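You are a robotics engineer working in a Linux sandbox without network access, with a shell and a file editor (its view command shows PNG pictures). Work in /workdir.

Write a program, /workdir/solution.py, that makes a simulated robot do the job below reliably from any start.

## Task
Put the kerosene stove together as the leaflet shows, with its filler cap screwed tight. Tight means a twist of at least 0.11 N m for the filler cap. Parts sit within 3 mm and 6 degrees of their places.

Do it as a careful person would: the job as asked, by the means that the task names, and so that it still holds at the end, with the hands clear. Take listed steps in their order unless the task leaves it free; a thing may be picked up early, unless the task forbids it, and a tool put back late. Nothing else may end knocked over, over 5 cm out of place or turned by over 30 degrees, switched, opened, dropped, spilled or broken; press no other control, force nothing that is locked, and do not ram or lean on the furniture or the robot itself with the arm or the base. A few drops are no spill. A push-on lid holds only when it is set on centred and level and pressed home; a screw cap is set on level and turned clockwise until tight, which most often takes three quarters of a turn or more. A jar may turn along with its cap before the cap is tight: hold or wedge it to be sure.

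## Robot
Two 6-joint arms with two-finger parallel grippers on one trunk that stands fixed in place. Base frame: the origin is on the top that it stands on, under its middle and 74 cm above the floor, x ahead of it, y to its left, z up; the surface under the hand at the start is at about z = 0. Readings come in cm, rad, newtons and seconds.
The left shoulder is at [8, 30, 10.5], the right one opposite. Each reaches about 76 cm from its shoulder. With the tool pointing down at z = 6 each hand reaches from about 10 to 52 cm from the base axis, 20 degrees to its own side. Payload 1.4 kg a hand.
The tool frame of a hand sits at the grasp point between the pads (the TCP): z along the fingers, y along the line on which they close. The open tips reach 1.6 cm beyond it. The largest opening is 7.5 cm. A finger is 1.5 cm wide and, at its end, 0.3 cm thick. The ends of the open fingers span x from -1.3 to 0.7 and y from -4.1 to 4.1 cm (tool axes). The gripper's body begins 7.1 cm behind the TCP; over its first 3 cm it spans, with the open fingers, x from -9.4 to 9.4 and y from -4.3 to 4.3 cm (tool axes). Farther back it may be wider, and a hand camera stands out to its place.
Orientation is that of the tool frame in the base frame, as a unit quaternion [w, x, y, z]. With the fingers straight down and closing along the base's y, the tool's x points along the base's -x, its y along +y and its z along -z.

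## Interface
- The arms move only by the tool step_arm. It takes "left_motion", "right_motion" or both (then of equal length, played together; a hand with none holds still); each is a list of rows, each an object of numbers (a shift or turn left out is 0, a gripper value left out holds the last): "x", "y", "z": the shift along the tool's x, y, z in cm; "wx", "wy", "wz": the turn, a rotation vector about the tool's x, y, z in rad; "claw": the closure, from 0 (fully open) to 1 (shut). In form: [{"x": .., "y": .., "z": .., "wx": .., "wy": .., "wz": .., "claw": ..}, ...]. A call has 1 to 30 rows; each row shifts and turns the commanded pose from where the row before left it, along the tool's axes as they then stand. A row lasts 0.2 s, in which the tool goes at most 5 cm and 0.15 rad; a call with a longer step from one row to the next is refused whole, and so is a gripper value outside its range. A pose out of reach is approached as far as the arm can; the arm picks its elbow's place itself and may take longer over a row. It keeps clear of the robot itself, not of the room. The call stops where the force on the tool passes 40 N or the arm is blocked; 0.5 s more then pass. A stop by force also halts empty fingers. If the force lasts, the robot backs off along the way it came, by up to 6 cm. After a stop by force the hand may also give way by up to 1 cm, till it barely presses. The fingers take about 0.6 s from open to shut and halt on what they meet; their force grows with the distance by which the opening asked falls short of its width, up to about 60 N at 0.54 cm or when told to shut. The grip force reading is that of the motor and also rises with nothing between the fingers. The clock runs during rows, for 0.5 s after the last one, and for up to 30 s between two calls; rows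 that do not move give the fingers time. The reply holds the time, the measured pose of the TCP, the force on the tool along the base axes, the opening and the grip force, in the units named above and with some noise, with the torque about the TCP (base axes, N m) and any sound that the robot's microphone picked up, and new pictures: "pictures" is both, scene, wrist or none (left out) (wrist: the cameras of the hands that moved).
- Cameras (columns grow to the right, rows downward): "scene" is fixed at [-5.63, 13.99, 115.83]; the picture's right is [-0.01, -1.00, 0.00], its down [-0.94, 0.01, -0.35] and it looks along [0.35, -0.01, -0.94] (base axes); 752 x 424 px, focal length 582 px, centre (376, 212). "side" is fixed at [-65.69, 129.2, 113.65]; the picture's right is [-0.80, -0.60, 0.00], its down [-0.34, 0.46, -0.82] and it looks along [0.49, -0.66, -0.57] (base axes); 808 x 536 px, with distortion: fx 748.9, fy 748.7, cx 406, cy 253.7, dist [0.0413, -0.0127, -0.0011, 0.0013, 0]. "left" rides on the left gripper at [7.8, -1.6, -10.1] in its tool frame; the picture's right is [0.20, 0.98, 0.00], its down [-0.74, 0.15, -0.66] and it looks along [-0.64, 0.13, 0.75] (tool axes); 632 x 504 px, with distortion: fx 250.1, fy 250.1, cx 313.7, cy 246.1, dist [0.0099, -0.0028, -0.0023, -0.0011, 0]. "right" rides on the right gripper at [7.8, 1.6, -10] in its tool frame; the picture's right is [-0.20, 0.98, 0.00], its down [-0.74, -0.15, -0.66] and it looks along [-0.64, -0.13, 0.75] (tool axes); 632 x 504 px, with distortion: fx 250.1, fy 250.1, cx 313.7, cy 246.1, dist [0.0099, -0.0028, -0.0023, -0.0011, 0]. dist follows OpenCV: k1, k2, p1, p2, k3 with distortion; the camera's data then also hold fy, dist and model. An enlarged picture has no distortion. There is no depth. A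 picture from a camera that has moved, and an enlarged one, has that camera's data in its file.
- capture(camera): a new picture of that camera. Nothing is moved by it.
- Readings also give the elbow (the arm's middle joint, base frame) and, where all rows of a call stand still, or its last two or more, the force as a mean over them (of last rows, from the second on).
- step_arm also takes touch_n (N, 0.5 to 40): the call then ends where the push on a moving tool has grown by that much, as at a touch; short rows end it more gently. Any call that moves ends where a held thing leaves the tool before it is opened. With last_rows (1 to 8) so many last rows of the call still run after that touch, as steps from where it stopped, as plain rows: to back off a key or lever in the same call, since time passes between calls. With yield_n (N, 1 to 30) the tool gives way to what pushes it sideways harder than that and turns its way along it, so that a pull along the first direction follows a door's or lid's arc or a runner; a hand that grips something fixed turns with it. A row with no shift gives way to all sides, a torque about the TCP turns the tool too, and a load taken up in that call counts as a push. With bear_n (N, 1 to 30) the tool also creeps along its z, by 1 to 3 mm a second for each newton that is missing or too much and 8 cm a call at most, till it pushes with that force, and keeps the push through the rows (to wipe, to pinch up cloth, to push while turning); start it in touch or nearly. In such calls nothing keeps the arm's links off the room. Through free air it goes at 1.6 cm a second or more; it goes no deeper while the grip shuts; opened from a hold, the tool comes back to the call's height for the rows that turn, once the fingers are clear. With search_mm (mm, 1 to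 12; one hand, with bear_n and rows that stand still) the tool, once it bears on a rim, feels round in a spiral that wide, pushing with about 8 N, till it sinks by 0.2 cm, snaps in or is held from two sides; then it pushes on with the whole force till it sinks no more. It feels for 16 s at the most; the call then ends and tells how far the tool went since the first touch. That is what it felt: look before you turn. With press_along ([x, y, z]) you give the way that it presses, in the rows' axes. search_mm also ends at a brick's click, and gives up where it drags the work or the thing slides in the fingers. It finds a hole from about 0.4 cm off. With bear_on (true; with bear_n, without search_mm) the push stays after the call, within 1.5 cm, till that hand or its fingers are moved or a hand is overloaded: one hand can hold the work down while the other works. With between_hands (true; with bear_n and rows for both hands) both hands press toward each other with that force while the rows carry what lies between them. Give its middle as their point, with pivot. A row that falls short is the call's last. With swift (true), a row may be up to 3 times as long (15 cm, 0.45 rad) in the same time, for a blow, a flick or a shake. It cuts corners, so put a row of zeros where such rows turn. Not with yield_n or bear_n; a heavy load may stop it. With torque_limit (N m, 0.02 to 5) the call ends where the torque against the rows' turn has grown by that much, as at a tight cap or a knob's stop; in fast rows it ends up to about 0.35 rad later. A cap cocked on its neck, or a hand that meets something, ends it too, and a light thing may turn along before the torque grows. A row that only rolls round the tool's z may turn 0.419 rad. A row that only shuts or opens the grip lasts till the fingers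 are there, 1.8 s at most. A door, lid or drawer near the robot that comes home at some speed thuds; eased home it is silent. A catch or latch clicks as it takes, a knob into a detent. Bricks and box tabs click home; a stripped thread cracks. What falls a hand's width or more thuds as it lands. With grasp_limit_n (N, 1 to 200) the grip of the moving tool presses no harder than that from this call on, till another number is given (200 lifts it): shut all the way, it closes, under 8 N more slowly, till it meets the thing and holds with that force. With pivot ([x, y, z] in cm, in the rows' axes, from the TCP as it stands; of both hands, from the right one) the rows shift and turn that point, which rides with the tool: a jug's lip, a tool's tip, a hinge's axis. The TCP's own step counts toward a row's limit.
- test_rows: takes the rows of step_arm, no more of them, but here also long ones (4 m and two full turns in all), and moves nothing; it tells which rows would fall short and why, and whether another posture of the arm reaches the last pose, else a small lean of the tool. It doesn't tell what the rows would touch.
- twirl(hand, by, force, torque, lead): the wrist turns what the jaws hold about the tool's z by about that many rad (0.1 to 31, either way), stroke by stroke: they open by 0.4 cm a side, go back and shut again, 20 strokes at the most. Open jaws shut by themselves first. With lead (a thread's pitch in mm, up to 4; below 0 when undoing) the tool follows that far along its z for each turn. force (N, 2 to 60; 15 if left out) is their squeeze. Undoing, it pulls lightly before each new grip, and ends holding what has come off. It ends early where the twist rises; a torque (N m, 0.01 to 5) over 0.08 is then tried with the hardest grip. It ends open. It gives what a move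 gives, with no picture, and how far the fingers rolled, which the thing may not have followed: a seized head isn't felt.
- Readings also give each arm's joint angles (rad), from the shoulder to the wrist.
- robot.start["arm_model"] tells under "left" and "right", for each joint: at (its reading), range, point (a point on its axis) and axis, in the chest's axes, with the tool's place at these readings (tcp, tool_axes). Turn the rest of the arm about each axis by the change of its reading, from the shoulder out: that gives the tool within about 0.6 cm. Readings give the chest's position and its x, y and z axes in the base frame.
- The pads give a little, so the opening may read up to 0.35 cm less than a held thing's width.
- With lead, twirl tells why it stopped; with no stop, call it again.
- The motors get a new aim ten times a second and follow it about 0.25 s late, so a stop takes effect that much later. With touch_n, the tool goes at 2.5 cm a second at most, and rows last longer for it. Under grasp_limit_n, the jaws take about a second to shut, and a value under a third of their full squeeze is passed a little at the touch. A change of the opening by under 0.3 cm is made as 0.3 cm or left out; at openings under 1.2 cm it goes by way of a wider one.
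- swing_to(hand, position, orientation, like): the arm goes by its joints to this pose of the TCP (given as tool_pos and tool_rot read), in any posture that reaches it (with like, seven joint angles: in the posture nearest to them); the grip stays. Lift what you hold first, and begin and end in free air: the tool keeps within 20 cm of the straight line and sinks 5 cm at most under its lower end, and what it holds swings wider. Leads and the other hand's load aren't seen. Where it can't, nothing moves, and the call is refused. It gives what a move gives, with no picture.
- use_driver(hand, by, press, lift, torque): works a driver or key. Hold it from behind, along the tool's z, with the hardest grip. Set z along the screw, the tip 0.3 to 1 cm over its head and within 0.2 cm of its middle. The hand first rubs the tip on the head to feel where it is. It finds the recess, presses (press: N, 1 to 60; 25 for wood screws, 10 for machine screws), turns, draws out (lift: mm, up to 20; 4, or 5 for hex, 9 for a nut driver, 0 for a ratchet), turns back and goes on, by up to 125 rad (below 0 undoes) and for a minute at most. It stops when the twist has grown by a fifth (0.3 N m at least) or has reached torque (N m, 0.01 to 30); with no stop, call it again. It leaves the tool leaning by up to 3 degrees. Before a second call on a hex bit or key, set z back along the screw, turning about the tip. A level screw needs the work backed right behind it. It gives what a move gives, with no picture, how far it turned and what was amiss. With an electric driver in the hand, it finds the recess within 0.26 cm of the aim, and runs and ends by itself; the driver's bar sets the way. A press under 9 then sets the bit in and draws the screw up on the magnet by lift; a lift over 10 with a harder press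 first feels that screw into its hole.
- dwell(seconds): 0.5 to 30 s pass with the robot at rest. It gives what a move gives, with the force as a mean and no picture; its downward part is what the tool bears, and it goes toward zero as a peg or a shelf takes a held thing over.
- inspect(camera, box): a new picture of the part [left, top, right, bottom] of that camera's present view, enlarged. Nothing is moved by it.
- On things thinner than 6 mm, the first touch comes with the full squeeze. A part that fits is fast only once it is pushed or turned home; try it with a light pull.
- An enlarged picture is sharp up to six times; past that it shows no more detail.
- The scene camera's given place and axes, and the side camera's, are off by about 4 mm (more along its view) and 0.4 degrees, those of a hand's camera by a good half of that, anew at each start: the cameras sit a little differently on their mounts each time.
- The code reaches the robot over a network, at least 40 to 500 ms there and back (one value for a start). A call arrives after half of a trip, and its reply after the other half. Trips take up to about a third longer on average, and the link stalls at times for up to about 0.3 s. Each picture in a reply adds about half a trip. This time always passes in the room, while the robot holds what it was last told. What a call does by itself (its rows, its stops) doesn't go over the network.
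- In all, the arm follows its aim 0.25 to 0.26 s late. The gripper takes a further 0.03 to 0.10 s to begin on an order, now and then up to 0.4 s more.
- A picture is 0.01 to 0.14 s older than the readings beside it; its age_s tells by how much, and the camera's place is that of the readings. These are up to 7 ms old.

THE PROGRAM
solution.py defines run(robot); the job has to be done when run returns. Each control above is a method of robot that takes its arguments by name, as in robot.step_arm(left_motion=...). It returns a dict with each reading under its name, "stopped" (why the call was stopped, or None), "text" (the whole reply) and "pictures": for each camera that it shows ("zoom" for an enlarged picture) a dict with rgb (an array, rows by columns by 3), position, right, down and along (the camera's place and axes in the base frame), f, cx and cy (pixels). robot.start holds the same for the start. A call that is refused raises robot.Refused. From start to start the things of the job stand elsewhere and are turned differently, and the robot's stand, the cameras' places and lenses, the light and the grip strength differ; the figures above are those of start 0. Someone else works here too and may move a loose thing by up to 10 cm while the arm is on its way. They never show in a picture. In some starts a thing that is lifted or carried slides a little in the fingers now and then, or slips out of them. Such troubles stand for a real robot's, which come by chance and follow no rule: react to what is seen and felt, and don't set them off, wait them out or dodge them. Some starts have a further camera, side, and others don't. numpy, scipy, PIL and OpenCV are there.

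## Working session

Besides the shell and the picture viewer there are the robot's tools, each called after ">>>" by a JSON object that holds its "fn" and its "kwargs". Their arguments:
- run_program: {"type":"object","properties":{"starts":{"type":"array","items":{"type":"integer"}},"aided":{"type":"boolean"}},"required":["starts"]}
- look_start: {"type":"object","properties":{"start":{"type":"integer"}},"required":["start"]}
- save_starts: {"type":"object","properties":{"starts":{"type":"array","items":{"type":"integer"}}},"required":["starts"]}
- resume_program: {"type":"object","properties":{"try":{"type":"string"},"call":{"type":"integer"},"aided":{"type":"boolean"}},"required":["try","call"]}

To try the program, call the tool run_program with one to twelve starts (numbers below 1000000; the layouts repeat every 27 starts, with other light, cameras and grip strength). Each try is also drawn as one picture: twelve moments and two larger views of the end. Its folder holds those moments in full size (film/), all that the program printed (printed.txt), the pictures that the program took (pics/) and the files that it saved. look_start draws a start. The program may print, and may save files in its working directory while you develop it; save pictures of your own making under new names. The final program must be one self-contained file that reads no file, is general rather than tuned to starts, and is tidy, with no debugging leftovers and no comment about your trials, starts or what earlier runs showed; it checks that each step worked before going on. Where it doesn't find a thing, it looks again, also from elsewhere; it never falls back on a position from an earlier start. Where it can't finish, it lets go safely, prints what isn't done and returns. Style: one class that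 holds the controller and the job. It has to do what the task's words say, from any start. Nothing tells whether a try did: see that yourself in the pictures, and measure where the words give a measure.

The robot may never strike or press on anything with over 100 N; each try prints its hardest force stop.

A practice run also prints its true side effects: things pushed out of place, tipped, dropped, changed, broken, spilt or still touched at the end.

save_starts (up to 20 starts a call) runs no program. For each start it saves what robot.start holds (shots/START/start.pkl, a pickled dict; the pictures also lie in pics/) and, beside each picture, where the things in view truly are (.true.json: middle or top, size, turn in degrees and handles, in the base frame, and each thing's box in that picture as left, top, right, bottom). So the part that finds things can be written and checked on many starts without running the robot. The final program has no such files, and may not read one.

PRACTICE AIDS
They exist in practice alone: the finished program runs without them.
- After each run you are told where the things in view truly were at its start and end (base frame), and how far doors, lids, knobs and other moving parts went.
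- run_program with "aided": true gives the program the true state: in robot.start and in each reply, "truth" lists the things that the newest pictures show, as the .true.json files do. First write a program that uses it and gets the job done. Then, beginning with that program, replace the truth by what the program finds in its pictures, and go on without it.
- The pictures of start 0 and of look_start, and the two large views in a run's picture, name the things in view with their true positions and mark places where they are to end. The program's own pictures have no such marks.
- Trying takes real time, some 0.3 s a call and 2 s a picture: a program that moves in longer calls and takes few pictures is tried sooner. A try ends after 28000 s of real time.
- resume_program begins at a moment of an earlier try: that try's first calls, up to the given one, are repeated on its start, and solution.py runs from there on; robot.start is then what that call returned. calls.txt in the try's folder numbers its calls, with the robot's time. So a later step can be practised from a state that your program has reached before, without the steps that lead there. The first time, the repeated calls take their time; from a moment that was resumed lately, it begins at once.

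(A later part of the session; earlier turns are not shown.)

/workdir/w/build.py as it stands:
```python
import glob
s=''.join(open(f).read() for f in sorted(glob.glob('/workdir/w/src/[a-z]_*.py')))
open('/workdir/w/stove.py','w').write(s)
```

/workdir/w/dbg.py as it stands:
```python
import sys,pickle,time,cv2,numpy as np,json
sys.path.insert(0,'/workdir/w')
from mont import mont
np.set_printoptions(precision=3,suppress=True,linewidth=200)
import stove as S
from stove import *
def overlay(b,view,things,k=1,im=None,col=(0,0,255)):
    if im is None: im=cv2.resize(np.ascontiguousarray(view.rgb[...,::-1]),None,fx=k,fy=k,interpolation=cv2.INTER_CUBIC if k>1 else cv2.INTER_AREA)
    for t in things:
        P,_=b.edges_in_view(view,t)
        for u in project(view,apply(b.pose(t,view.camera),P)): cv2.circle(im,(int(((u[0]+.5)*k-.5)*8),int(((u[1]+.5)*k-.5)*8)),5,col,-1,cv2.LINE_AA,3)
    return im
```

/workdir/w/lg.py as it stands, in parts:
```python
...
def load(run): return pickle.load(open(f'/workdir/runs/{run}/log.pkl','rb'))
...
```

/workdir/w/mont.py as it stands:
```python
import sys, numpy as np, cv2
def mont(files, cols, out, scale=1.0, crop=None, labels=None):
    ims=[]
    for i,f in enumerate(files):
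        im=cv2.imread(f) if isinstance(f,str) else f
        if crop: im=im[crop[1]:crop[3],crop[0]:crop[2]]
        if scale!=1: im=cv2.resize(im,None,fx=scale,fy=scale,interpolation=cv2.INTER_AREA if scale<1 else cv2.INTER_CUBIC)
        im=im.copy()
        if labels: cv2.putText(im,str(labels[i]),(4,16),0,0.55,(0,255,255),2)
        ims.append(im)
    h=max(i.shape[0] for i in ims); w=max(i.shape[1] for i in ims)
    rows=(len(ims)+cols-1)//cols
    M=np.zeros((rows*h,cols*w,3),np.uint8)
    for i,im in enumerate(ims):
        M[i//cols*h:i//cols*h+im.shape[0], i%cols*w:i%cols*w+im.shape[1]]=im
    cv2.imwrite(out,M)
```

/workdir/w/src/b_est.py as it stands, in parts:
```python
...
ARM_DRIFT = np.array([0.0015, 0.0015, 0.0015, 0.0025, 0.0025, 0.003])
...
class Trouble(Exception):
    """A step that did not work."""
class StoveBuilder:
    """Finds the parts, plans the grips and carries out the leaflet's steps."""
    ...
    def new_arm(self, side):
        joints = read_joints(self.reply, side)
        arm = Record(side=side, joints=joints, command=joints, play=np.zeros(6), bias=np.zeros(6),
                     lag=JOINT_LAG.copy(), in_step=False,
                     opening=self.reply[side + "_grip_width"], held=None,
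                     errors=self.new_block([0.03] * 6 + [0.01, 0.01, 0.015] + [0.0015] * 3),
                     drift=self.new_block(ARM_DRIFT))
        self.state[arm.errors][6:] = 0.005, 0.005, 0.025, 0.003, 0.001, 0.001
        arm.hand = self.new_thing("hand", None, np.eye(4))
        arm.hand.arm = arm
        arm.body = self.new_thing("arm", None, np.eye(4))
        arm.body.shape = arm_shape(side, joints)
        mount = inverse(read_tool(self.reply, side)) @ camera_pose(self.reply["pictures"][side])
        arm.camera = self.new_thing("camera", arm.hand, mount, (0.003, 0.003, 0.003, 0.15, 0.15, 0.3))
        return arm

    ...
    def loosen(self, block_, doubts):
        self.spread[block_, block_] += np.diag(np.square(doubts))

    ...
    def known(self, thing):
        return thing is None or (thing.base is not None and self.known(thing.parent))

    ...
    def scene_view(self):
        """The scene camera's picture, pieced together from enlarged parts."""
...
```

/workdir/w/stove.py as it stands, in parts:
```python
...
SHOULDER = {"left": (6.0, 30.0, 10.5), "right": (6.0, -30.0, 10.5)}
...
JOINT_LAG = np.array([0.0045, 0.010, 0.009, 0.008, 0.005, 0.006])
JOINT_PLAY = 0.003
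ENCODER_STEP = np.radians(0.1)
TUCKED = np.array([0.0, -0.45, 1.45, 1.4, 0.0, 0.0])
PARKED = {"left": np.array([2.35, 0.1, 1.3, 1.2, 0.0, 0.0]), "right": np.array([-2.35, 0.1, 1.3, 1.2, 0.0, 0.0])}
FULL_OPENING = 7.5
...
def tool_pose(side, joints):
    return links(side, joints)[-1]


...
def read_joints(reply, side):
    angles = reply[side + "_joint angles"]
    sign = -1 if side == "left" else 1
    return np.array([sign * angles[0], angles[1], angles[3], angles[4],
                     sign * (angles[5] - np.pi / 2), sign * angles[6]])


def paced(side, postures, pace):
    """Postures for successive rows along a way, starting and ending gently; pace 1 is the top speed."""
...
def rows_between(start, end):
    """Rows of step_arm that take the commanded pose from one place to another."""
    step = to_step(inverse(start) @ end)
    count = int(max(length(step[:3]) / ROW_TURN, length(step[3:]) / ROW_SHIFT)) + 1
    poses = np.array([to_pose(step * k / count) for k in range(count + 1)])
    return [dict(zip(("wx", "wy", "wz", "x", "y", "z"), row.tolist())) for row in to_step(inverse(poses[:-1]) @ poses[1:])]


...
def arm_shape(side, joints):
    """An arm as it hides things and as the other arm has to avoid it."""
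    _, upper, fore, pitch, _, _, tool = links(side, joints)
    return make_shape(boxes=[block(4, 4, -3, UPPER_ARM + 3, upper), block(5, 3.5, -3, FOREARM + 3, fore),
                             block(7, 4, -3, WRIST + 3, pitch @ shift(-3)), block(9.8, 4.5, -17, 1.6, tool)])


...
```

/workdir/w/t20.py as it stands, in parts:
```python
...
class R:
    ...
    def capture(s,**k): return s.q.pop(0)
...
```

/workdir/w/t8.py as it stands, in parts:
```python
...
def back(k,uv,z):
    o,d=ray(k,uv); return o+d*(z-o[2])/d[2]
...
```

```bash
cd /workdir; cat > w/src/c_motion.py <<'E'

    # ------------------------------------------------------------ moving

    def order(self, control, **arguments):
        """Calls a control that moves the robot and takes in the readings."""
        self.reply = getattr(self.robot, control)(**arguments)
        for arm in self.arms:
            joints = np.round(read_joints(self.reply, arm.side) / ENCODER_STEP) * ENCODER_STEP
            steps = np.diff(np.vstack([arm.joints, arm.way + joints - arm.way[-1]]), axis=0)
            for step in steps:
                arm.play = np.clip(arm.play - step / JOINT_PLAY, -1, 1)
            travel = abs(steps).sum(0)
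            kept = np.exp(-travel - 0.3 * travel.max())
            self.state[arm.drift] *= kept
            self.spread[arm.drift] *= kept[:, None]
            self.spread[:, arm.drift] *= kept
            self.loosen(arm.drift, np.sqrt(ARM_DRIFT ** 2 * (1 - kept ** 2) + (travel > 0) * (0.3 * ENCODER_STEP) ** 2))
            arm.joints, arm.way, arm.opening = joints, joints[None], self.reply[arm.side + "_grip_width"]
            arm.body.shape = arm_shape(arm.side, joints)
        return self.reply

    def swing(self, arm, joints):
        """Goes to a posture by an absolute order, after which the commanded pose is known."""
        pose = tool_pose(arm.side, joints)
        self.order("swing_to", hand=arm.side, position=pose[:3, 3].tolist(),
                   orientation=np.roll(Rotation.from_matrix(pose[:3, :3]).as_quat(), 1).tolist())
        arm.command, arm.in_step = joints, not self.reply["stopped"]

    def move(self, arm, postures, pace=0.8, opening=None, free=True, pictures=None):
        """Follows postures given as joint readings.  Each command leads its joint by what friction holds it back."""
        way = paced(arm.side, np.vstack([arm.joints, postures]), pace)
        steps = np.diff(way, axis=0)
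        lead = np.clip(arm.command - arm.joints - arm.bias, -1.2 * arm.lag, 1.2 * arm.lag)
        rows = []
        for step, joints in zip(steps, way[1:]):
            lead = lead + np.minimum(abs(step) / 0.001, 1) * (np.sign(step) * arm.lag - lead)
            rows += rows_between(tool_pose(arm.side, arm.command), tool_pose(arm.side, joints + arm.bias + lead))
            arm.command = joints + arm.bias + lead
        if opening is not None:
            rows[0]["claw"] = 1 - opening / FULL_OPENING
        parts = np.array_split(rows, (len(rows) + 29) // 30)
        for part, stretch in zip(parts, np.array_split(np.vstack([way, way[-1]]), len(parts))):
            arm.way = stretch
            options = {"pictures": pictures} if pictures and part is parts[-1] else {}
            if self.order("step_arm", **{arm.side + "_motion": list(part)}, **options)["stopped"]:
                arm.command, arm.in_step = arm.joints, False
                raise Trouble(f"the {arm.side} arm stopped: {self.reply['stopped']}")
        miss = way[-1] - arm.joints
        if free and abs(miss).max() > 0.06:
            raise Trouble(f"the {arm.side} arm fell short")
        if free:
            miss = np.clip(miss, -0.012, 0.012) * (abs(steps).sum(0) > 0.003)
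            arm.bias = arm.bias + 0.4 * miss
            arm.lag = np.clip(arm.lag + 0.2 * miss * np.sign(lead), 0.4 * JOINT_LAG, 2 * JOINT_LAG)

    def unfold(self, arm):
        """From the starting posture up, back and aside, clear of the scene camera's view."""
        tucked = np.r_[arm.joints[0], TUCKED[1:]]
        self.move(arm, [arm.joints + (0, -0.3, -0.1, 0, 0, 0), tucked, np.r_[PARKED[arm.side][0], TUCKED[1:]]], free=False)
        self.swing(arm, PARKED[arm.side])
E
python3 - <<'E'
s=open('/workdir/w/src/b_est.py').read()
s=s.replace("lag=JOINT_LAG.copy(), in_step=False,","lag=JOINT_LAG, way=joints[None], in_step=False,")
open('/workdir/w/src/b_est.py','w').write(s)
E
cat > w/px.py <<'E'
"""Logging proxy and replay robot."""
import pickle,time,os,glob,numpy as np,cv2,json
def strip(r):
    r=dict(r); r.pop('text',None) if not r.get('stopped') and 'keep' not in r else None
    r['pictures']={c:{k:v for k,v in p.items() if k!='rgb'} for c,p in (r.get('pictures') or {}).items()}
    return r
class Proxy:
    def __init__(s,robot):
        s._r=robot; s.start=robot.start; s.Refused=robot.Refused; s.n=0; s.f=open('calls.pkl','wb'); s._put('start',{},robot.start)
    def _put(s,name,k,r):
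        q=strip(r)
        if name not in('step_arm','capture','inspect') or any(x in k for x in('bear_n','touch_n')): q['text']=r.get('text')
        pickle.dump((name,k,q),s.f); s.f.flush()
    def __getattr__(s,name):
        def f(**k):
            r=getattr(s._r,name)(**k); s.n+=1; s._put(name,k,r); return r
        return f
def calls(run):
    f=open(f'/workdir/runs/{run}/calls.pkl','rb'); L=[]
    while True:
        try: L.append(pickle.load(f))
        except EOFError: return L
def fill(run,n,r):
    r=dict(r); r['pictures']={c:dict(p,rgb=cv2.imread(f'/workdir/runs/{run}/pics/{n:03d}_{c}.png')[...,::-1].copy()) for c,p in r['pictures'].items()}
    return r
class End(BaseException): pass
class Replay:
    class Refused(Exception): pass
    def __init__(s,run,stop=None):
        s.run=run; s.L=calls(run); s.n=0; s.start=fill(run,0,s.L[0][2]); s.stop=stop
    def __getattr__(s,name):
        def f(**k):
            s.n+=1
            if s.n>=len(s.L) or s.n==s.stop or s.L[s.n][0]!=name: raise End(s.n,name)
            return fill(s.run,s.n,s.L[s.n][2])
        return f
E
cat > solution.py <<'E'
import sys; sys.path.insert(0,'/workdir/w')
from stove import *
from px import Proxy
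def run(robot):
    b=StoveBuilder(Proxy(robot))
    for a in b.arms:
        b.unfold(a); print(a.side,np.round(a.joints-PARKED[a.side],3))
    b.scene_view()
    for a in b.arms:
        b.robot.capture(camera=a.side); b.robot.inspect(camera=a.side,box=[158,140,474,392])
E
python3 w/build.py; python3 - <<'E'
import sys; sys.path.insert(0,'/workdir/w')
from dbg import *
for s in range(27):
    st=pickle.load(open(f'/workdir/shots/{s}/start.pkl','rb'))
    print(s,*[np.round(read_joints(st,h),2) for h in SHOULDER],[round(st[h+'_tool_pos'][2]) for h in SHOULDER])
E
```

```text
0 [-0.01  0.43  1.31  1.42  0.01 -0.01] [ 0.01  0.44  1.29  1.45 -0.01  0.  ] [12, 13]
1 [-0.01  0.43  1.3   1.43  0.01 -0.01] [ 0.01  0.46  1.25  1.45 -0.01  0.01] [13, 13]
2 [-0.01  0.44  1.28  1.44  0.01 -0.01] [-1.36  0.28  1.49  1.37  0.   -1.36] [13, 13]
3 [-0.01  0.43  1.32  1.42  0.01 -0.01] [ 0.01  0.44  1.29  1.43 -0.01  0.  ] [12, 12]
4 [-0.01  0.43  1.34  1.37  0.01 -0.01] [ 0.01  0.44  1.29  1.43 -0.    0.01] [11, 12]
5 [-0.01  0.43  1.31  1.41  0.01 -0.01] [ 0.01  0.44  1.29  1.43 -0.01  0.01] [12, 12]
6 [-0.01  0.43  1.32  1.4   0.01 -0.01] [-0.96  0.05  1.78  1.31  0.01 -0.96] [12, 12]
7 [-0.01  0.44  1.3   1.43  0.01 -0.01] [-1.36  0.28  1.49  1.36  0.01 -1.36] [13, 13]
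8 [-0.01  0.43  1.31  1.4   0.01 -0.01] [ 0.01  0.44  1.29  1.43 -0.01  0.01] [12, 12]
9 [-0.01  0.43  1.32  1.4   0.01 -0.01] [ 0.01  0.44  1.28  1.42 -0.01 -0.  ] [12, 12]
10 [-0.01  0.44  1.29  1.42  0.01 -0.01] [-1.36  0.28  1.5   1.35  0.01 -1.36] [13, 13]
11 [-0.01  0.44  1.32  1.39  0.01 -0.01] [ 0.01  0.44  1.29  1.43 -0.    0.01] [12, 13]
12 [-0.01  0.44  1.29  1.43  0.01 -0.01] [ 0.01  0.43  1.35  1.37 -0.01  0.01] [13, 11]
13 [-0.01  0.43  1.32  1.4   0.01 -0.01] [-0.91  0.05  1.77  1.3   0.01 -0.91] [12, 12]
14 [-0.01  0.43  1.31  1.4   0.   -0.01] [ 0.01  0.44  1.29  1.43 -0.01  0.01] [12, 12]
15 [-0.01  0.44  1.28  1.42  0.01 -0.01] [ 0.01  0.44  1.29  1.43 -0.01  0.01] [13, 13]
16 [-0.01  0.43  1.32  1.4   0.01 -0.01] [ 0.01  0.44  1.29  1.42 -0.01  0.01] [12, 12]
17 [-0.01  0.43  1.3   1.41  0.01 -0.01] [ 0.01  0.44  1.29  1.43 -0.01  0.01] [12, 12]
18 [-0.01  0.43  1.31  1.4   0.01 -0.01] [ 0.01  0.44  1.29  1.43 -0.01  0.01] [12, 12]
19 [-0.01  0.44  1.27  1.44  0.01 -0.01] [ 0.01  0.44  1.28  1.44 -0.01  0.01] [13, 13]
20 [-0.01  0.43  1.34  1.38  0.01 -0.01] [ 0.01  0.44  1.29  1.43 -0.    0.01] [12, 12]
21 [-0.01  0.43  1.31  1.41  0.01 -0.01] [ 0.01  0.44  1.29  1.43 -0.01  0.01] [12, 12]
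22 [-0.01  0.43  1.35  1.38  0.01 -0.01] [-0.94  0.04  1.74  1.36  0.01 -0.95] [11, 13]
23 [-0.01  0.44  1.3   1.42  0.01 -0.01] [ 0.01  0.44  1.29  1.44 -0.01  0.01] [12, 13]
24 [-0.01  0.43  1.31  1.41  0.   -0.01] [-0.99  0.04  1.79  1.31  0.01 -0.99] [12, 13]
25 [-0.01  0.44  1.29  1.43  0.01 -0.01] [ 0.01  0.44  1.29  1.43 -0.    0.01] [13, 13]
26 [-0.01  0.43  1.31  1.4   0.01 -0.01] [ 0.01  0.45  1.28  1.43 -0.01 -0.  ] [12, 12]
```

>>> {"fn": "run_program", "kwargs": {"starts": [0,1,3,4,5,7,8,9,11,13,14,15]}}

```text
start 0: the program ran to its end; ended at 24 s after 18 calls; force stops 0; side effects: none; picture: runs/010_start0/film.png
truly, at the start (base frame, cm): stove tank middle [35.1, 16.1, 5.2], turned -97.0 degrees; wick tube middle [28.8, -7.3, 4.0], turned -88.0 degrees; wick tube middle [28.9, -10.9, 4.0], turned -88.0 degrees; wick tube middle [29.1, -14.5, 4.0], turned -88.0 degrees; wick tube middle [29.2, -18.1, 4.0], turned -88.0 degrees; wick tube middle [33.2, -7.1, 4.0], turned -88.0 degrees; wick tube middle [33.3, -10.7, 4.0], turned -88.0 degrees; wick tube middle [33.4, -14.3, 4.0], turned -88.0 degrees; wick tube middle [33.6, -17.9, 4.0], turned -88.0 degrees; draught drum middle [47.6, -9.3, 3.9], turned -84.0 degrees; wide burner sleeve middle [41.6, -31.3, 4.9], turned 95.0 degrees; narrow burner sleeve middle [8.7, 6.6, 5.7], turned 82.0 degrees; flame spreader middle [11.9, -5.7, 1.5], turned 69.0 degrees; stove leg middle [18.1, 44.5, 8.3], turned -66.0 degrees; stove leg middle [19.7, 40.8, 8.3], turned -66.0 degrees; stove leg middle [21.4, 37.2, 8.3], turned -66.0 degrees
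truly, at the end (base frame, cm): stove tank middle [35.1, 16.1, 5.2], turned -97.0 degrees; wick tube middle [28.8, -7.3, 4.0], turned -88.0 degrees; wick tube middle [28.9, -10.9, 4.0], turned -88.0 degrees; wick tube middle [29.1, -14.5, 4.0], turned -88.0 degrees; wick tube middle [29.2, -18.1, 4.0], turned -88.0 degrees; wick tube middle [33.2, -7.1, 4.0], turned -88.0 degrees; wick tube middle [33.3, -10.7, 4.0], turned -88.0 degrees; wick tube middle [33.4, -14.3, 4.0], turned -88.0 degrees; wick tube middle [33.6, -17.9, 4.0], turned -88.0 degrees; draught drum middle [47.6, -9.3, 3.9], turned -84.0 degrees; wide burner sleeve middle [41.6, -31.3, 4.9], turned 95.0 degrees; narrow burner sleeve middle [8.7, 6.6, 5.7], turned 82.0 degrees; flame spreader middle [11.9, -5.7, 1.5], turned 69.0 degrees; stove leg middle [18.1, 44.5, 8.3], turned -66.0 degrees; stove leg middle [19.7, 40.8, 8.3], turned -66.0 degrees; stove leg middle [21.4, 37.2, 8.3], turned -66.0 degrees
left [ 0.01  -0.002  0.016  0.006  0.017  0.014]
right [-0.003 -0.004  0.019  0.003 -0.003 -0.007]

start 1: the program ran to its end; ended at 27 s after 18 calls; force stops 0; side effects: none; picture: runs/010_start1/film.png
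truly, at the start (base frame, cm): stove tank middle [37.6, 25.7, 5.2], turned -89.0 degrees; wick tube middle [26.7, 5.3, 4.0], turned -107.0 degrees; wick tube middle [25.6, 1.8, 4.0], turned -107.0 degrees; wick tube middle [24.6, -1.6, 4.0], turned -107.0 degrees; wick tube middle [23.5, -5.0, 4.0], turned -107.0 degrees; wick tube middle [30.9, 4.0, 4.0], turned -107.0 degrees; wick tube middle [29.8, 0.5, 4.0], turned -107.0 degrees; wick tube middle [28.8, -2.9, 4.0], turned -107.0 degrees; wick tube middle [27.7, -6.4, 4.0], turned -107.0 degrees; draught drum middle [43.3, 0.1, 3.9], turned -85.0 degrees; wide burner sleeve middle [49.5, -20.6, 4.9], turned 101.0 degrees; narrow burner sleeve middle [15.9, 16.7, 5.7], turned -82.0 degrees; flame spreader middle [12.7, 3.9, 1.5], turned -70.0 degrees; stove leg middle [12.1, 49.8, 8.3], turned -53.0 degrees; stove leg middle [14.5, 46.6, 8.3], turned -53.0 degrees; stove leg middle [16.8, 43.4, 8.3], turned -53.0 degrees
truly, at the end (base frame, cm): stove tank middle [37.6, 25.7, 5.2], turned -89.0 degrees; wick tube middle [26.7, 5.3, 4.0], turned -107.0 degrees; wick tube middle [25.6, 1.8, 4.0], turned -107.0 degrees; wick tube middle [24.6, -1.6, 4.0], turned -107.0 degrees; wick tube middle [23.5, -5.0, 4.0], turned -107.0 degrees; wick tube middle [30.9, 4.0, 4.0], turned -107.0 degrees; wick tube middle [29.8, 0.5, 4.0], turned -107.0 degrees; wick tube middle [28.8, -2.9, 4.0], turned -107.0 degrees; wick tube middle [27.7, -6.4, 4.0], turned -107.0 degrees; draught drum middle [43.3, 0.1, 3.9], turned -85.0 degrees; wide burner sleeve middle [49.5, -20.6, 4.9], turned 101.0 degrees; narrow burner sleeve middle [15.9, 16.7, 5.7], turned -82.0 degrees; flame spreader middle [12.7, 3.9, 1.5], turned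 -70.0 degrees; stove leg middle [12.1, 49.8, 8.3], turned -53.0 degrees; stove leg middle [14.5, 46.6, 8.3], turned -53.0 degrees; stove leg middle [16.8, 43.4, 8.3], turned -53.0 degrees
left [ 0.003 -0.004  0.014 -0.001  0.007  0.007]
right [-0.006 -0.006  0.019  0.001 -0.016 -0.007]

start 3: the program ran to its end; ended at 25 s after 18 calls; force stops 0; side effects: none; picture: runs/010_start3/film.png
truly, at the start (base frame, cm): stove tank middle [40.9, 19.7, 5.2], turned -82.0 degrees; wick tube middle [22.7, -7.0, 4.0], turned -94.0 degrees; wick tube middle [22.4, -10.6, 4.0], turned -94.0 degrees; wick tube middle [22.2, -14.2, 4.0], turned -94.0 degrees; wick tube middle [21.9, -17.8, 4.0], turned -94.0 degrees; wick tube middle [27.1, -7.4, 4.0], turned -94.0 degrees; wick tube middle [26.8, -11.0, 4.0], turned -94.0 degrees; wick tube middle [26.6, -14.5, 4.0], turned -94.0 degrees; wick tube middle [26.3, -18.1, 4.0], turned -94.0 degrees; draught drum middle [42.6, -8.7, 3.9], turned -11.0 degrees; wide burner sleeve middle [27.6, -28.8, 4.9], turned 82.0 degrees; narrow burner sleeve middle [10.8, -3.8, 5.7], turned 166.0 degrees; flame spreader middle [21.4, 4.5, 1.5], turned -79.0 degrees; stove leg middle [23.0, 46.4, 8.3], turned -90.0 degrees; stove leg middle [23.0, 42.4, 8.3], turned -90.0 degrees; stove leg middle [23.0, 38.4, 8.3], turned -90.0 degrees
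truly, at the end (base frame, cm): stove tank middle [40.9, 19.7, 5.2], turned -82.0 degrees; wick tube middle [22.7, -7.0, 4.0], turned -94.0 degrees; wick tube middle [22.4, -10.6, 4.0], turned -94.0 degrees; wick tube middle [22.2, -14.2, 4.0], turned -94.0 degrees; wick tube middle [21.9, -17.8, 4.0], turned -94.0 degrees; wick tube middle [27.1, -7.4, 4.0], turned -94.0 degrees; wick tube middle [26.8, -11.0, 4.0], turned -94.0 degrees; wick tube middle [26.6, -14.5, 4.0], turned -94.0 degrees; wick tube middle [26.3, -18.1, 4.0], turned -94.0 degrees; draught drum middle [42.6, -8.7, 3.9], turned -11.0 degrees; wide burner sleeve middle [27.6, -28.8, 4.9], turned 82.0 degrees; narrow burner sleeve middle [10.8, -3.8, 5.7], turned 166.0 degrees; flame spreader middle [21.4, 4.5, 1.5], turned -79.0 degrees; stove leg middle [23.0, 46.4, 8.3], turned -90.0 degrees; stove leg middle [23.0, 42.4, 8.3], turned -90.0 degrees; stove leg middle [23.0, 38.4, 8.3], turned -90.0 degrees
left [ 0.003 -0.001  0.014  0.008  0.009  0.016]
right [ 0.001 -0.001  0.012  0.01   0.002 -0.002]

start 4: the program ran to its end; ended at 17 s after 18 calls; force stops 0; side effects: none; picture: runs/010_start4/film.png
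truly, at the start (base frame, cm): stove tank middle [36.8, 14.5, 5.2], turned -91.0 degrees; wick tube middle [18.6, -10.3, 4.0], turned -80.0 degrees; wick tube middle [19.2, -13.8, 4.0], turned -80.0 degrees; wick tube middle [19.9, -17.4, 4.0], turned -80.0 degrees; wick tube middle [20.5, -20.9, 4.0], turned -80.0 degrees; wick tube middle [22.9, -9.5, 4.0], turned -80.0 degrees; wick tube middle [23.5, -13.1, 4.0], turned -80.0 degrees; wick tube middle [24.2, -16.6, 4.0], turned -80.0 degrees; wick tube middle [24.8, -20.1, 4.0], turned -80.0 degrees; draught drum middle [44.6, -10.9, 3.9], turned -90.0 degrees; wide burner sleeve middle [41.0, -31.8, 4.9], turned 52.0 degrees; narrow burner sleeve middle [30.8, -2.4, 5.7], turned -92.0 degrees; flame spreader middle [15.8, 13.4, 1.5], turned 95.0 degrees; stove leg middle [18.8, 41.2, 8.3], turned -96.0 degrees; stove leg middle [18.4, 37.2, 8.3], turned -96.0 degrees; stove leg middle [18.0, 33.2, 8.3], turned -96.0 degrees
truly, at the end (base frame, cm): stove tank middle [36.8, 14.5, 5.2], turned -91.0 degrees; wick tube middle [18.6, -10.3, 4.0], turned -80.0 degrees; wick tube middle [19.2, -13.8, 4.0], turned -80.0 degrees; wick tube middle [19.9, -17.4, 4.0], turned -80.0 degrees; wick tube middle [20.5, -20.9, 4.0], turned -80.0 degrees; wick tube middle [22.9, -9.5, 4.0], turned -80.0 degrees; wick tube middle [23.5, -13.1, 4.0], turned -80.0 degrees; wick tube middle [24.2, -16.6, 4.0], turned -80.0 degrees; wick tube middle [24.8, -20.1, 4.0], turned -80.0 degrees; draught drum middle [44.6, -10.9, 3.9], turned -90.0 degrees; wide burner sleeve middle [41.0, -31.8, 4.9], turned 52.0 degrees; narrow burner sleeve middle [30.8, -2.4, 5.7], turned -92.0 degrees; flame spreader middle [15.8, 13.4, 1.5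], turned 95.0 degrees; stove leg middle [18.8, 41.2, 8.3], turned -96.0 degrees; stove leg middle [18.4, 37.2, 8.3], turned -96.0 degrees; stove leg middle [18.0, 33.2, 8.3], turned -96.0 degrees
left [-0.003 -0.004  0.021  0.004 -0.007 -0.009]
right [-0.006 -0.007  0.023  0.001  0.    -0.003]

start 5: the program ran to its end; ended at 18 s after 18 calls; force stops 0; side effects: none; picture: runs/010_start5/film.png
truly, at the start (base frame, cm): stove tank middle [33.2, -25.5, 5.2], turned 178.0 degrees; wick tube middle [22.2, -50.7, 4.0], turned -104.0 degrees; wick tube middle [21.3, -54.2, 4.0], turned -104.0 degrees; wick tube middle [20.4, -57.7, 4.0], turned -104.0 degrees; wick tube middle [19.6, -61.2, 4.0], turned -104.0 degrees; wick tube middle [26.4, -51.7, 4.0], turned -104.0 degrees; wick tube middle [25.6, -55.2, 4.0], turned -104.0 degrees; wick tube middle [24.7, -58.7, 4.0], turned -104.0 degrees; wick tube middle [23.8, -62.2, 4.0], turned -104.0 degrees; draught drum middle [45.2, -52.9, 3.9], turned -82.0 degrees; wide burner sleeve middle [35.1, -75.7, 4.9], turned -98.0 degrees; narrow burner sleeve middle [50.6, -27.8, 5.7], turned 88.0 degrees; flame spreader middle [11.5, -16.7, 1.5], turned -84.0 degrees; stove leg middle [23.4, 2.6, 8.3], turned -85.0 degrees; stove leg middle [23.7, -1.4, 8.3], turned -85.0 degrees; stove leg middle [24.0, -5.3, 8.3], turned -85.0 degrees
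truly, at the end (base frame, cm): stove tank middle [33.2, -25.5, 5.2], turned 178.0 degrees; wick tube middle [22.2, -50.7, 4.0], turned -104.0 degrees; wick tube middle [21.3, -54.2, 4.0], turned -104.0 degrees; wick tube middle [20.4, -57.7, 4.0], turned -104.0 degrees; wick tube middle [19.6, -61.2, 4.0], turned -104.0 degrees; wick tube middle [26.4, -51.7, 4.0], turned -104.0 degrees; wick tube middle [25.6, -55.2, 4.0], turned -104.0 degrees; wick tube middle [24.7, -58.7, 4.0], turned -104.0 degrees; wick tube middle [23.8, -62.2, 4.0], turned -104.0 degrees; draught drum middle [45.2, -52.9, 3.9], turned -82.0 degrees; wide burner sleeve middle [35.1, -75.7, 4.9], turned -98.0 degrees; narrow burner sleeve middle [50.6, -27.8, 5.7], turned 88.0 degrees; flame spreader middle [11.5, -16.7, 1.5], turned -84.0 degrees; stove leg middle [23.4, 2.6, 8.3], turned -85.0 degrees; stove leg middle [23.7, -1.4, 8.3], turned -85.0 degrees; stove leg middle [24.0, -5.3, 8.3], turned -85.0 degrees
left [ 0.003 -0.009  0.018  0.003  0.012  0.005]
right [-0.003 -0.004  0.016  0.004 -0.002 -0.007]

start 7: the program ran to its end; ended at 16 s after 18 calls; force stops 0; side effects: none; picture: runs/010_start7/film.png
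truly, at the start (base frame, cm): stove tank middle [36.4, -22.8, 5.2], turned -89.0 degrees; wick tube middle [21.4, -52.9, 4.0], turned -88.0 degrees; wick tube middle [21.5, -56.5, 4.0], turned -88.0 degrees; wick tube middle [21.6, -60.1, 4.0], turned -88.0 degrees; wick tube middle [21.7, -63.7, 4.0], turned -88.0 degrees; wick tube middle [25.8, -52.8, 4.0], turned -88.0 degrees; wick tube middle [25.9, -56.4, 4.0], turned -88.0 degrees; wick tube middle [26.0, -60.0, 4.0], turned -88.0 degrees; wick tube middle [26.1, -63.6, 4.0], turned -88.0 degrees; draught drum middle [40.4, -54.1, 3.9], turned 17.0 degrees; wide burner sleeve middle [41.7, -73.9, 4.9], turned -79.0 degrees; narrow burner sleeve middle [16.4, -30.4, 5.7], turned 40.0 degrees; flame spreader middle [4.5, -47.7, 1.5], turned -95.0 degrees; stove leg middle [20.6, 6.5, 8.3], turned -99.0 degrees; stove leg middle [19.9, 2.5, 8.3], turned -99.0 degrees; stove leg middle [19.3, -1.4, 8.3], turned -99.0 degrees
truly, at the end (base frame, cm): stove tank middle [36.4, -22.8, 5.2], turned -89.0 degrees; wick tube middle [21.4, -52.9, 4.0], turned -88.0 degrees; wick tube middle [21.5, -56.5, 4.0], turned -88.0 degrees; wick tube middle [21.6, -60.1, 4.0], turned -88.0 degrees; wick tube middle [21.7, -63.7, 4.0], turned -88.0 degrees; wick tube middle [25.8, -52.8, 4.0], turned -88.0 degrees; wick tube middle [25.9, -56.4, 4.0], turned -88.0 degrees; wick tube middle [26.0, -60.0, 4.0], turned -88.0 degrees; wick tube middle [26.1, -63.6, 4.0], turned -88.0 degrees; draught drum middle [40.4, -54.1, 3.9], turned 17.0 degrees; wide burner sleeve middle [41.7, -73.9, 4.9], turned -79.0 degrees; narrow burner sleeve middle [16.4, -30.4, 5.7], turned 40.0 degrees; flame spreader middle [4.5, -47.7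, 1.5], turned -95.0 degrees; stove leg middle [20.6, 6.5, 8.3], turned -99.0 degrees; stove leg middle [19.9, 2.5, 8.3], turned -99.0 degrees; stove leg middle [19.3, -1.4, 8.3], turned -99.0 degrees
left [ 0.004 -0.002  0.009  0.006  0.014  0.007]
right [ 0.004 -0.006  0.018  0.003  0.005  0.005]

start 8: the program ran to its end; ended at 17 s after 18 calls; force stops 0; side effects: none; picture: runs/010_start8/film.png
truly, at the start (base frame, cm): stove tank middle [34.0, 20.4, 5.2], turned -94.0 degrees; wick tube middle [10.1, -1.1, 4.0], turned -80.0 degrees; wick tube middle [10.7, -4.6, 4.0], turned -80.0 degrees; wick tube middle [11.4, -8.2, 4.0], turned -80.0 degrees; wick tube middle [12.0, -11.7, 4.0], turned -80.0 degrees; wick tube middle [14.4, -0.3, 4.0], turned -80.0 degrees; wick tube middle [15.0, -3.9, 4.0], turned -80.0 degrees; wick tube middle [15.7, -7.4, 4.0], turned -80.0 degrees; wick tube middle [16.3, -10.9, 4.0], turned -80.0 degrees; draught drum middle [35.2, -7.9, 3.9], turned -70.0 degrees; wide burner sleeve middle [38.3, -29.1, 4.9], turned 139.0 degrees; narrow burner sleeve middle [9.4, 12.1, 5.7], turned -81.0 degrees; flame spreader middle [15.2, 21.3, 1.5], turned -87.0 degrees; stove leg middle [16.8, 45.8, 8.3], turned -74.0 degrees; stove leg middle [18.0, 42.0, 8.3], turned -74.0 degrees; stove leg middle [19.1, 38.2, 8.3], turned -74.0 degrees
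truly, at the end (base frame, cm): stove tank middle [34.0, 20.4, 5.2], turned -94.0 degrees; wick tube middle [10.1, -1.1, 4.0], turned -80.0 degrees; wick tube middle [10.7, -4.6, 4.0], turned -80.0 degrees; wick tube middle [11.4, -8.2, 4.0], turned -80.0 degrees; wick tube middle [12.0, -11.7, 4.0], turned -80.0 degrees; wick tube middle [14.4, -0.3, 4.0], turned -80.0 degrees; wick tube middle [15.0, -3.9, 4.0], turned -80.0 degrees; wick tube middle [15.7, -7.4, 4.0], turned -80.0 degrees; wick tube middle [16.3, -10.9, 4.0], turned -80.0 degrees; draught drum middle [35.2, -7.9, 3.9], turned -70.0 degrees; wide burner sleeve middle [38.3, -29.1, 4.9], turned 139.0 degrees; narrow burner sleeve middle [9.4, 12.1, 5.7], turned -81.0 degrees; flame spreader middle [15.2, 21.3, 1.5], turned -87.0 degrees; stove leg middle [16.8, 45.8, 8.3], turned -74.0 degrees; stove leg middle [18.0, 42.0, 8.3], turned -74.0 degrees; stove leg middle [19.1, 38.2, 8.3], turned -74.0 degrees
left [-0.001 -0.006  0.016  0.006 -0.009 -0.   ]
right [-0.003 -0.006  0.018  0.003 -0.005 -0.009]

start 9: the program ran to its end; ended at 18 s after 18 calls; force stops 0; side effects: none; picture: runs/010_start9/film.png
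truly, at the start (base frame, cm): stove tank middle [39.7, 31.8, 5.2], turned 91.0 degrees; wick tube middle [19.6, 11.8, 4.0], turned -93.0 degrees; wick tube middle [19.4, 8.2, 4.0], turned -93.0 degrees; wick tube middle [19.3, 4.6, 4.0], turned -93.0 degrees; wick tube middle [19.1, 1.0, 4.0], turned -93.0 degrees; wick tube middle [24.0, 11.6, 4.0], turned -93.0 degrees; wick tube middle [23.8, 8.0, 4.0], turned -93.0 degrees; wick tube middle [23.7, 4.4, 4.0], turned -93.0 degrees; wick tube middle [23.5, 0.8, 4.0], turned -93.0 degrees; draught drum middle [44.6, 7.9, 3.9], turned -88.0 degrees; wide burner sleeve middle [27.3, -14.4, 4.9], turned -147.0 degrees; narrow burner sleeve middle [51.7, -7.2, 5.7], turned -69.0 degrees; flame spreader middle [19.1, 37.0, 1.5], turned -25.0 degrees; stove leg middle [2.5, 52.7, 8.3], turned -54.0 degrees; stove leg middle [4.8, 49.4, 8.3], turned -54.0 degrees; stove leg middle [7.1, 46.2, 8.3], turned -54.0 degrees
truly, at the end (base frame, cm): stove tank middle [39.7, 31.8, 5.2], turned 91.0 degrees; wick tube middle [19.6, 11.8, 4.0], turned -93.0 degrees; wick tube middle [19.4, 8.2, 4.0], turned -93.0 degrees; wick tube middle [19.3, 4.6, 4.0], turned -93.0 degrees; wick tube middle [19.1, 1.0, 4.0], turned -93.0 degrees; wick tube middle [24.0, 11.6, 4.0], turned -93.0 degrees; wick tube middle [23.8, 8.0, 4.0], turned -93.0 degrees; wick tube middle [23.7, 4.4, 4.0], turned -93.0 degrees; wick tube middle [23.5, 0.8, 4.0], turned -93.0 degrees; draught drum middle [44.6, 7.9, 3.9], turned -88.0 degrees; wide burner sleeve middle [27.3, -14.4, 4.9], turned -147.0 degrees; narrow burner sleeve middle [51.7, -7.2, 5.7], turned -69.0 degrees; flame spreader middle [19.1, 37.0, 1.5], turned -25.0 degrees; stove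 leg middle [2.5, 52.7, 8.3], turned -54.0 degrees; stove leg middle [4.8, 49.4, 8.3], turned -54.0 degrees; stove leg middle [7.1, 46.2, 8.3], turned -54.0 degrees
left [ 0.003 -0.002  0.018  0.008  0.007  0.005]
right [ 0.006 -0.011  0.026  0.001  0.005  0.007]

start 11: the program ran to its end; ended at 21 s after 18 calls; force stops 0; side effects: none; picture: runs/010_start11/film.png
truly, at the start (base frame, cm): stove tank middle [35.1, 14.6, 5.2], turned -86.0 degrees; wick tube middle [14.9, -10.9, 4.0], turned -98.0 degrees; wick tube middle [14.4, -14.5, 4.0], turned -98.0 degrees; wick tube middle [13.8, -18.0, 4.0], turned -98.0 degrees; wick tube middle [13.3, -21.6, 4.0], turned -98.0 degrees; wick tube middle [19.2, -11.6, 4.0], turned -98.0 degrees; wick tube middle [18.7, -15.1, 4.0], turned -98.0 degrees; wick tube middle [18.2, -18.7, 4.0], turned -98.0 degrees; wick tube middle [17.7, -22.3, 4.0], turned -98.0 degrees; draught drum middle [45.9, -9.7, 3.9], turned -88.0 degrees; wide burner sleeve middle [34.2, -32.3, 4.9], turned -6.0 degrees; narrow burner sleeve middle [29.3, -4.1, 5.7], turned 169.0 degrees; flame spreader middle [10.6, -0.5, 1.5], turned 93.0 degrees; stove leg middle [20.7, 47.9, 8.3], turned -100.0 degrees; stove leg middle [20.0, 44.0, 8.3], turned -100.0 degrees; stove leg middle [19.3, 40.0, 8.3], turned -100.0 degrees
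truly, at the end (base frame, cm): stove tank middle [35.1, 14.6, 5.2], turned -86.0 degrees; wick tube middle [14.9, -10.9, 4.0], turned -98.0 degrees; wick tube middle [14.4, -14.5, 4.0], turned -98.0 degrees; wick tube middle [13.8, -18.0, 4.0], turned -98.0 degrees; wick tube middle [13.3, -21.6, 4.0], turned -98.0 degrees; wick tube middle [19.2, -11.6, 4.0], turned -98.0 degrees; wick tube middle [18.7, -15.1, 4.0], turned -98.0 degrees; wick tube middle [18.2, -18.7, 4.0], turned -98.0 degrees; wick tube middle [17.7, -22.3, 4.0], turned -98.0 degrees; draught drum middle [45.9, -9.7, 3.9], turned -88.0 degrees; wide burner sleeve middle [34.2, -32.3, 4.9], turned -6.0 degrees; narrow burner sleeve middle [29.3, -4.1, 5.7], turned 169.0 degrees; flame spreader middle [10.6, -0.5, 1.5], turned 93.0 degrees; stove leg middle [20.7, 47.9, 8.3], turned -100.0 degrees; stove leg middle [20.0, 44.0, 8.3], turned -100.0 degrees; stove leg middle [19.3, 40.0, 8.3], turned -100.0 degrees
left [ 0.004 -0.002  0.016  0.008 -0.     0.005]
right [-0.003 -0.004  0.021  0.003 -0.003 -0.01 ]

start 13: the program ran to its end; ended at 17 s after 18 calls; force stops 0; side effects: none; picture: runs/010_start13/film.png
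truly, at the start (base frame, cm): stove tank middle [39.7, -4.7, 5.2], turned -4.0 degrees; wick tube middle [17.7, -32.5, 4.0], turned -92.0 degrees; wick tube middle [17.6, -36.1, 4.0], turned -92.0 degrees; wick tube middle [17.4, -39.7, 4.0], turned -92.0 degrees; wick tube middle [17.3, -43.3, 4.0], turned -92.0 degrees; wick tube middle [22.1, -32.6, 4.0], turned -92.0 degrees; wick tube middle [22.0, -36.2, 4.0], turned -92.0 degrees; wick tube middle [21.8, -39.8, 4.0], turned -92.0 degrees; wick tube middle [21.7, -43.4, 4.0], turned -92.0 degrees; draught drum middle [46.9, -32.5, 3.9], turned -86.0 degrees; wide burner sleeve middle [38.0, -52.7, 4.9], turned 46.0 degrees; narrow burner sleeve middle [23.5, -54.6, 5.7], turned -71.0 degrees; flame spreader middle [16.0, -12.7, 1.5], turned 145.0 degrees; stove leg middle [15.7, 18.3, 8.3], turned -62.0 degrees; stove leg middle [17.6, 14.8, 8.3], turned -62.0 degrees; stove leg middle [19.5, 11.2, 8.3], turned -62.0 degrees
truly, at the end (base frame, cm): stove tank middle [39.7, -4.7, 5.2], turned -4.0 degrees; wick tube middle [17.7, -32.5, 4.0], turned -92.0 degrees; wick tube middle [17.6, -36.1, 4.0], turned -92.0 degrees; wick tube middle [17.4, -39.7, 4.0], turned -92.0 degrees; wick tube middle [17.3, -43.3, 4.0], turned -92.0 degrees; wick tube middle [22.1, -32.6, 4.0], turned -92.0 degrees; wick tube middle [22.0, -36.2, 4.0], turned -92.0 degrees; wick tube middle [21.8, -39.8, 4.0], turned -92.0 degrees; wick tube middle [21.7, -43.4, 4.0], turned -92.0 degrees; draught drum middle [46.9, -32.5, 3.9], turned -86.0 degrees; wide burner sleeve middle [38.0, -52.7, 4.9], turned 46.0 degrees; narrow burner sleeve middle [23.5, -54.6, 5.7], turned -71.0 degrees; flame spreader middle [16.0, -12.7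, 1.5], turned 145.0 degrees; stove leg middle [15.7, 18.3, 8.3], turned -62.0 degrees; stove leg middle [17.6, 14.8, 8.3], turned -62.0 degrees; stove leg middle [19.5, 11.2, 8.3], turned -62.0 degrees
left [ 0.006 -0.006  0.018  0.004  0.005  0.009]
right [-0.003 -0.002  0.016  0.006 -0.009 -0.002]

start 14: the program ran to its end; ended at 17 s after 18 calls; force stops 0; side effects: none; picture: runs/010_start14/film.png
truly, at the start (base frame, cm): stove tank middle [32.3, 16.2, 5.2], turned -86.0 degrees; wick tube middle [16.1, -5.6, 4.0], turned -89.0 degrees; wick tube middle [16.1, -9.2, 4.0], turned -89.0 degrees; wick tube middle [16.2, -12.8, 4.0], turned -89.0 degrees; wick tube middle [16.2, -16.4, 4.0], turned -89.0 degrees; wick tube middle [20.5, -5.6, 4.0], turned -89.0 degrees; wick tube middle [20.5, -9.2, 4.0], turned -89.0 degrees; wick tube middle [20.6, -12.8, 4.0], turned -89.0 degrees; wick tube middle [20.6, -16.4, 4.0], turned -89.0 degrees; draught drum middle [47.7, -9.4, 3.9], turned -92.0 degrees; wide burner sleeve middle [31.3, -18.6, 4.9], turned 87.0 degrees; narrow burner sleeve middle [34.6, -5.0, 5.7], turned 106.0 degrees; flame spreader middle [22.6, -35.2, 1.5], turned 78.0 degrees; stove leg middle [22.1, 48.9, 8.3], turned -93.0 degrees; stove leg middle [21.9, 44.9, 8.3], turned -93.0 degrees; stove leg middle [21.7, 40.9, 8.3], turned -93.0 degrees
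truly, at the end (base frame, cm): stove tank middle [32.3, 16.2, 5.2], turned -86.0 degrees; wick tube middle [16.1, -5.6, 4.0], turned -89.0 degrees; wick tube middle [16.1, -9.2, 4.0], turned -89.0 degrees; wick tube middle [16.2, -12.8, 4.0], turned -89.0 degrees; wick tube middle [16.2, -16.4, 4.0], turned -89.0 degrees; wick tube middle [20.5, -5.6, 4.0], turned -89.0 degrees; wick tube middle [20.5, -9.2, 4.0], turned -89.0 degrees; wick tube middle [20.6, -12.8, 4.0], turned -89.0 degrees; wick tube middle [20.6, -16.4, 4.0], turned -89.0 degrees; draught drum middle [47.7, -9.4, 3.9], turned -92.0 degrees; wide burner sleeve middle [31.3, -18.6, 4.9], turned 87.0 degrees; narrow burner sleeve middle [34.6, -5.0, 5.7], turned 106.0 degrees; flame spreader middle [22.6, -35.2, 1.5], turned 78.0 degrees; stove leg middle [22.1, 48.9, 8.3], turned -93.0 degrees; stove leg middle [21.9, 44.9, 8.3], turned -93.0 degrees; stove leg middle [21.7, 40.9, 8.3], turned -93.0 degrees
left [ 0.006 -0.004  0.018  0.004  0.007  0.007]
right [-0.008 -0.004  0.018  0.008 -0.002 -0.003]

start 15: the program ran to its end; ended at 17 s after 18 calls; force stops 0; side effects: none; picture: runs/010_start15/film.png
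truly, at the start (base frame, cm): stove tank middle [36.4, 6.1, 5.2], turned -94.0 degrees; wick tube middle [22.0, -21.2, 4.0], turned -89.0 degrees; wick tube middle [22.1, -24.8, 4.0], turned -89.0 degrees; wick tube middle [22.1, -28.4, 4.0], turned -89.0 degrees; wick tube middle [22.2, -32.0, 4.0], turned -89.0 degrees; wick tube middle [26.4, -21.1, 4.0], turned -89.0 degrees; wick tube middle [26.5, -24.7, 4.0], turned -89.0 degrees; wick tube middle [26.5, -28.3, 4.0], turned -89.0 degrees; wick tube middle [26.6, -31.9, 4.0], turned -89.0 degrees; draught drum middle [40.6, -20.7, 3.9], turned -174.0 degrees; wide burner sleeve middle [36.7, -43.6, 4.9], turned -90.0 degrees; narrow burner sleeve middle [13.8, -41.5, 5.7], turned -120.0 degrees; flame spreader middle [11.6, -9.2, 1.5], turned -105.0 degrees; stove leg middle [21.7, 33.6, 8.3], turned -107.0 degrees; stove leg middle [20.5, 29.8, 8.3], turned -107.0 degrees; stove leg middle [19.3, 25.9, 8.3], turned -107.0 degrees
truly, at the end (base frame, cm): stove tank middle [36.4, 6.1, 5.2], turned -94.0 degrees; wick tube middle [22.0, -21.2, 4.0], turned -89.0 degrees; wick tube middle [22.1, -24.8, 4.0], turned -89.0 degrees; wick tube middle [22.1, -28.4, 4.0], turned -89.0 degrees; wick tube middle [22.2, -32.0, 4.0], turned -89.0 degrees; wick tube middle [26.4, -21.1, 4.0], turned -89.0 degrees; wick tube middle [26.5, -24.7, 4.0], turned -89.0 degrees; wick tube middle [26.5, -28.3, 4.0], turned -89.0 degrees; wick tube middle [26.6, -31.9, 4.0], turned -89.0 degrees; draught drum middle [40.6, -20.7, 3.9], turned -174.0 degrees; wide burner sleeve middle [36.7, -43.6, 4.9], turned -90.0 degrees; narrow burner sleeve middle [13.8, -41.5, 5.7], turned -120.0 degrees; flame spreader middle [11.6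, -9.2, 1.5], turned -105.0 degrees; stove leg middle [21.7, 33.6, 8.3], turned -107.0 degrees; stove leg middle [20.5, 29.8, 8.3], turned -107.0 degrees; stove leg middle [19.3, 25.9, 8.3], turned -107.0 degrees
left [ 0.001 -0.006  0.014  0.01  -0.007 -0.002]
right [-0.006 -0.002  0.018  0.01  -0.005 -0.002]
```

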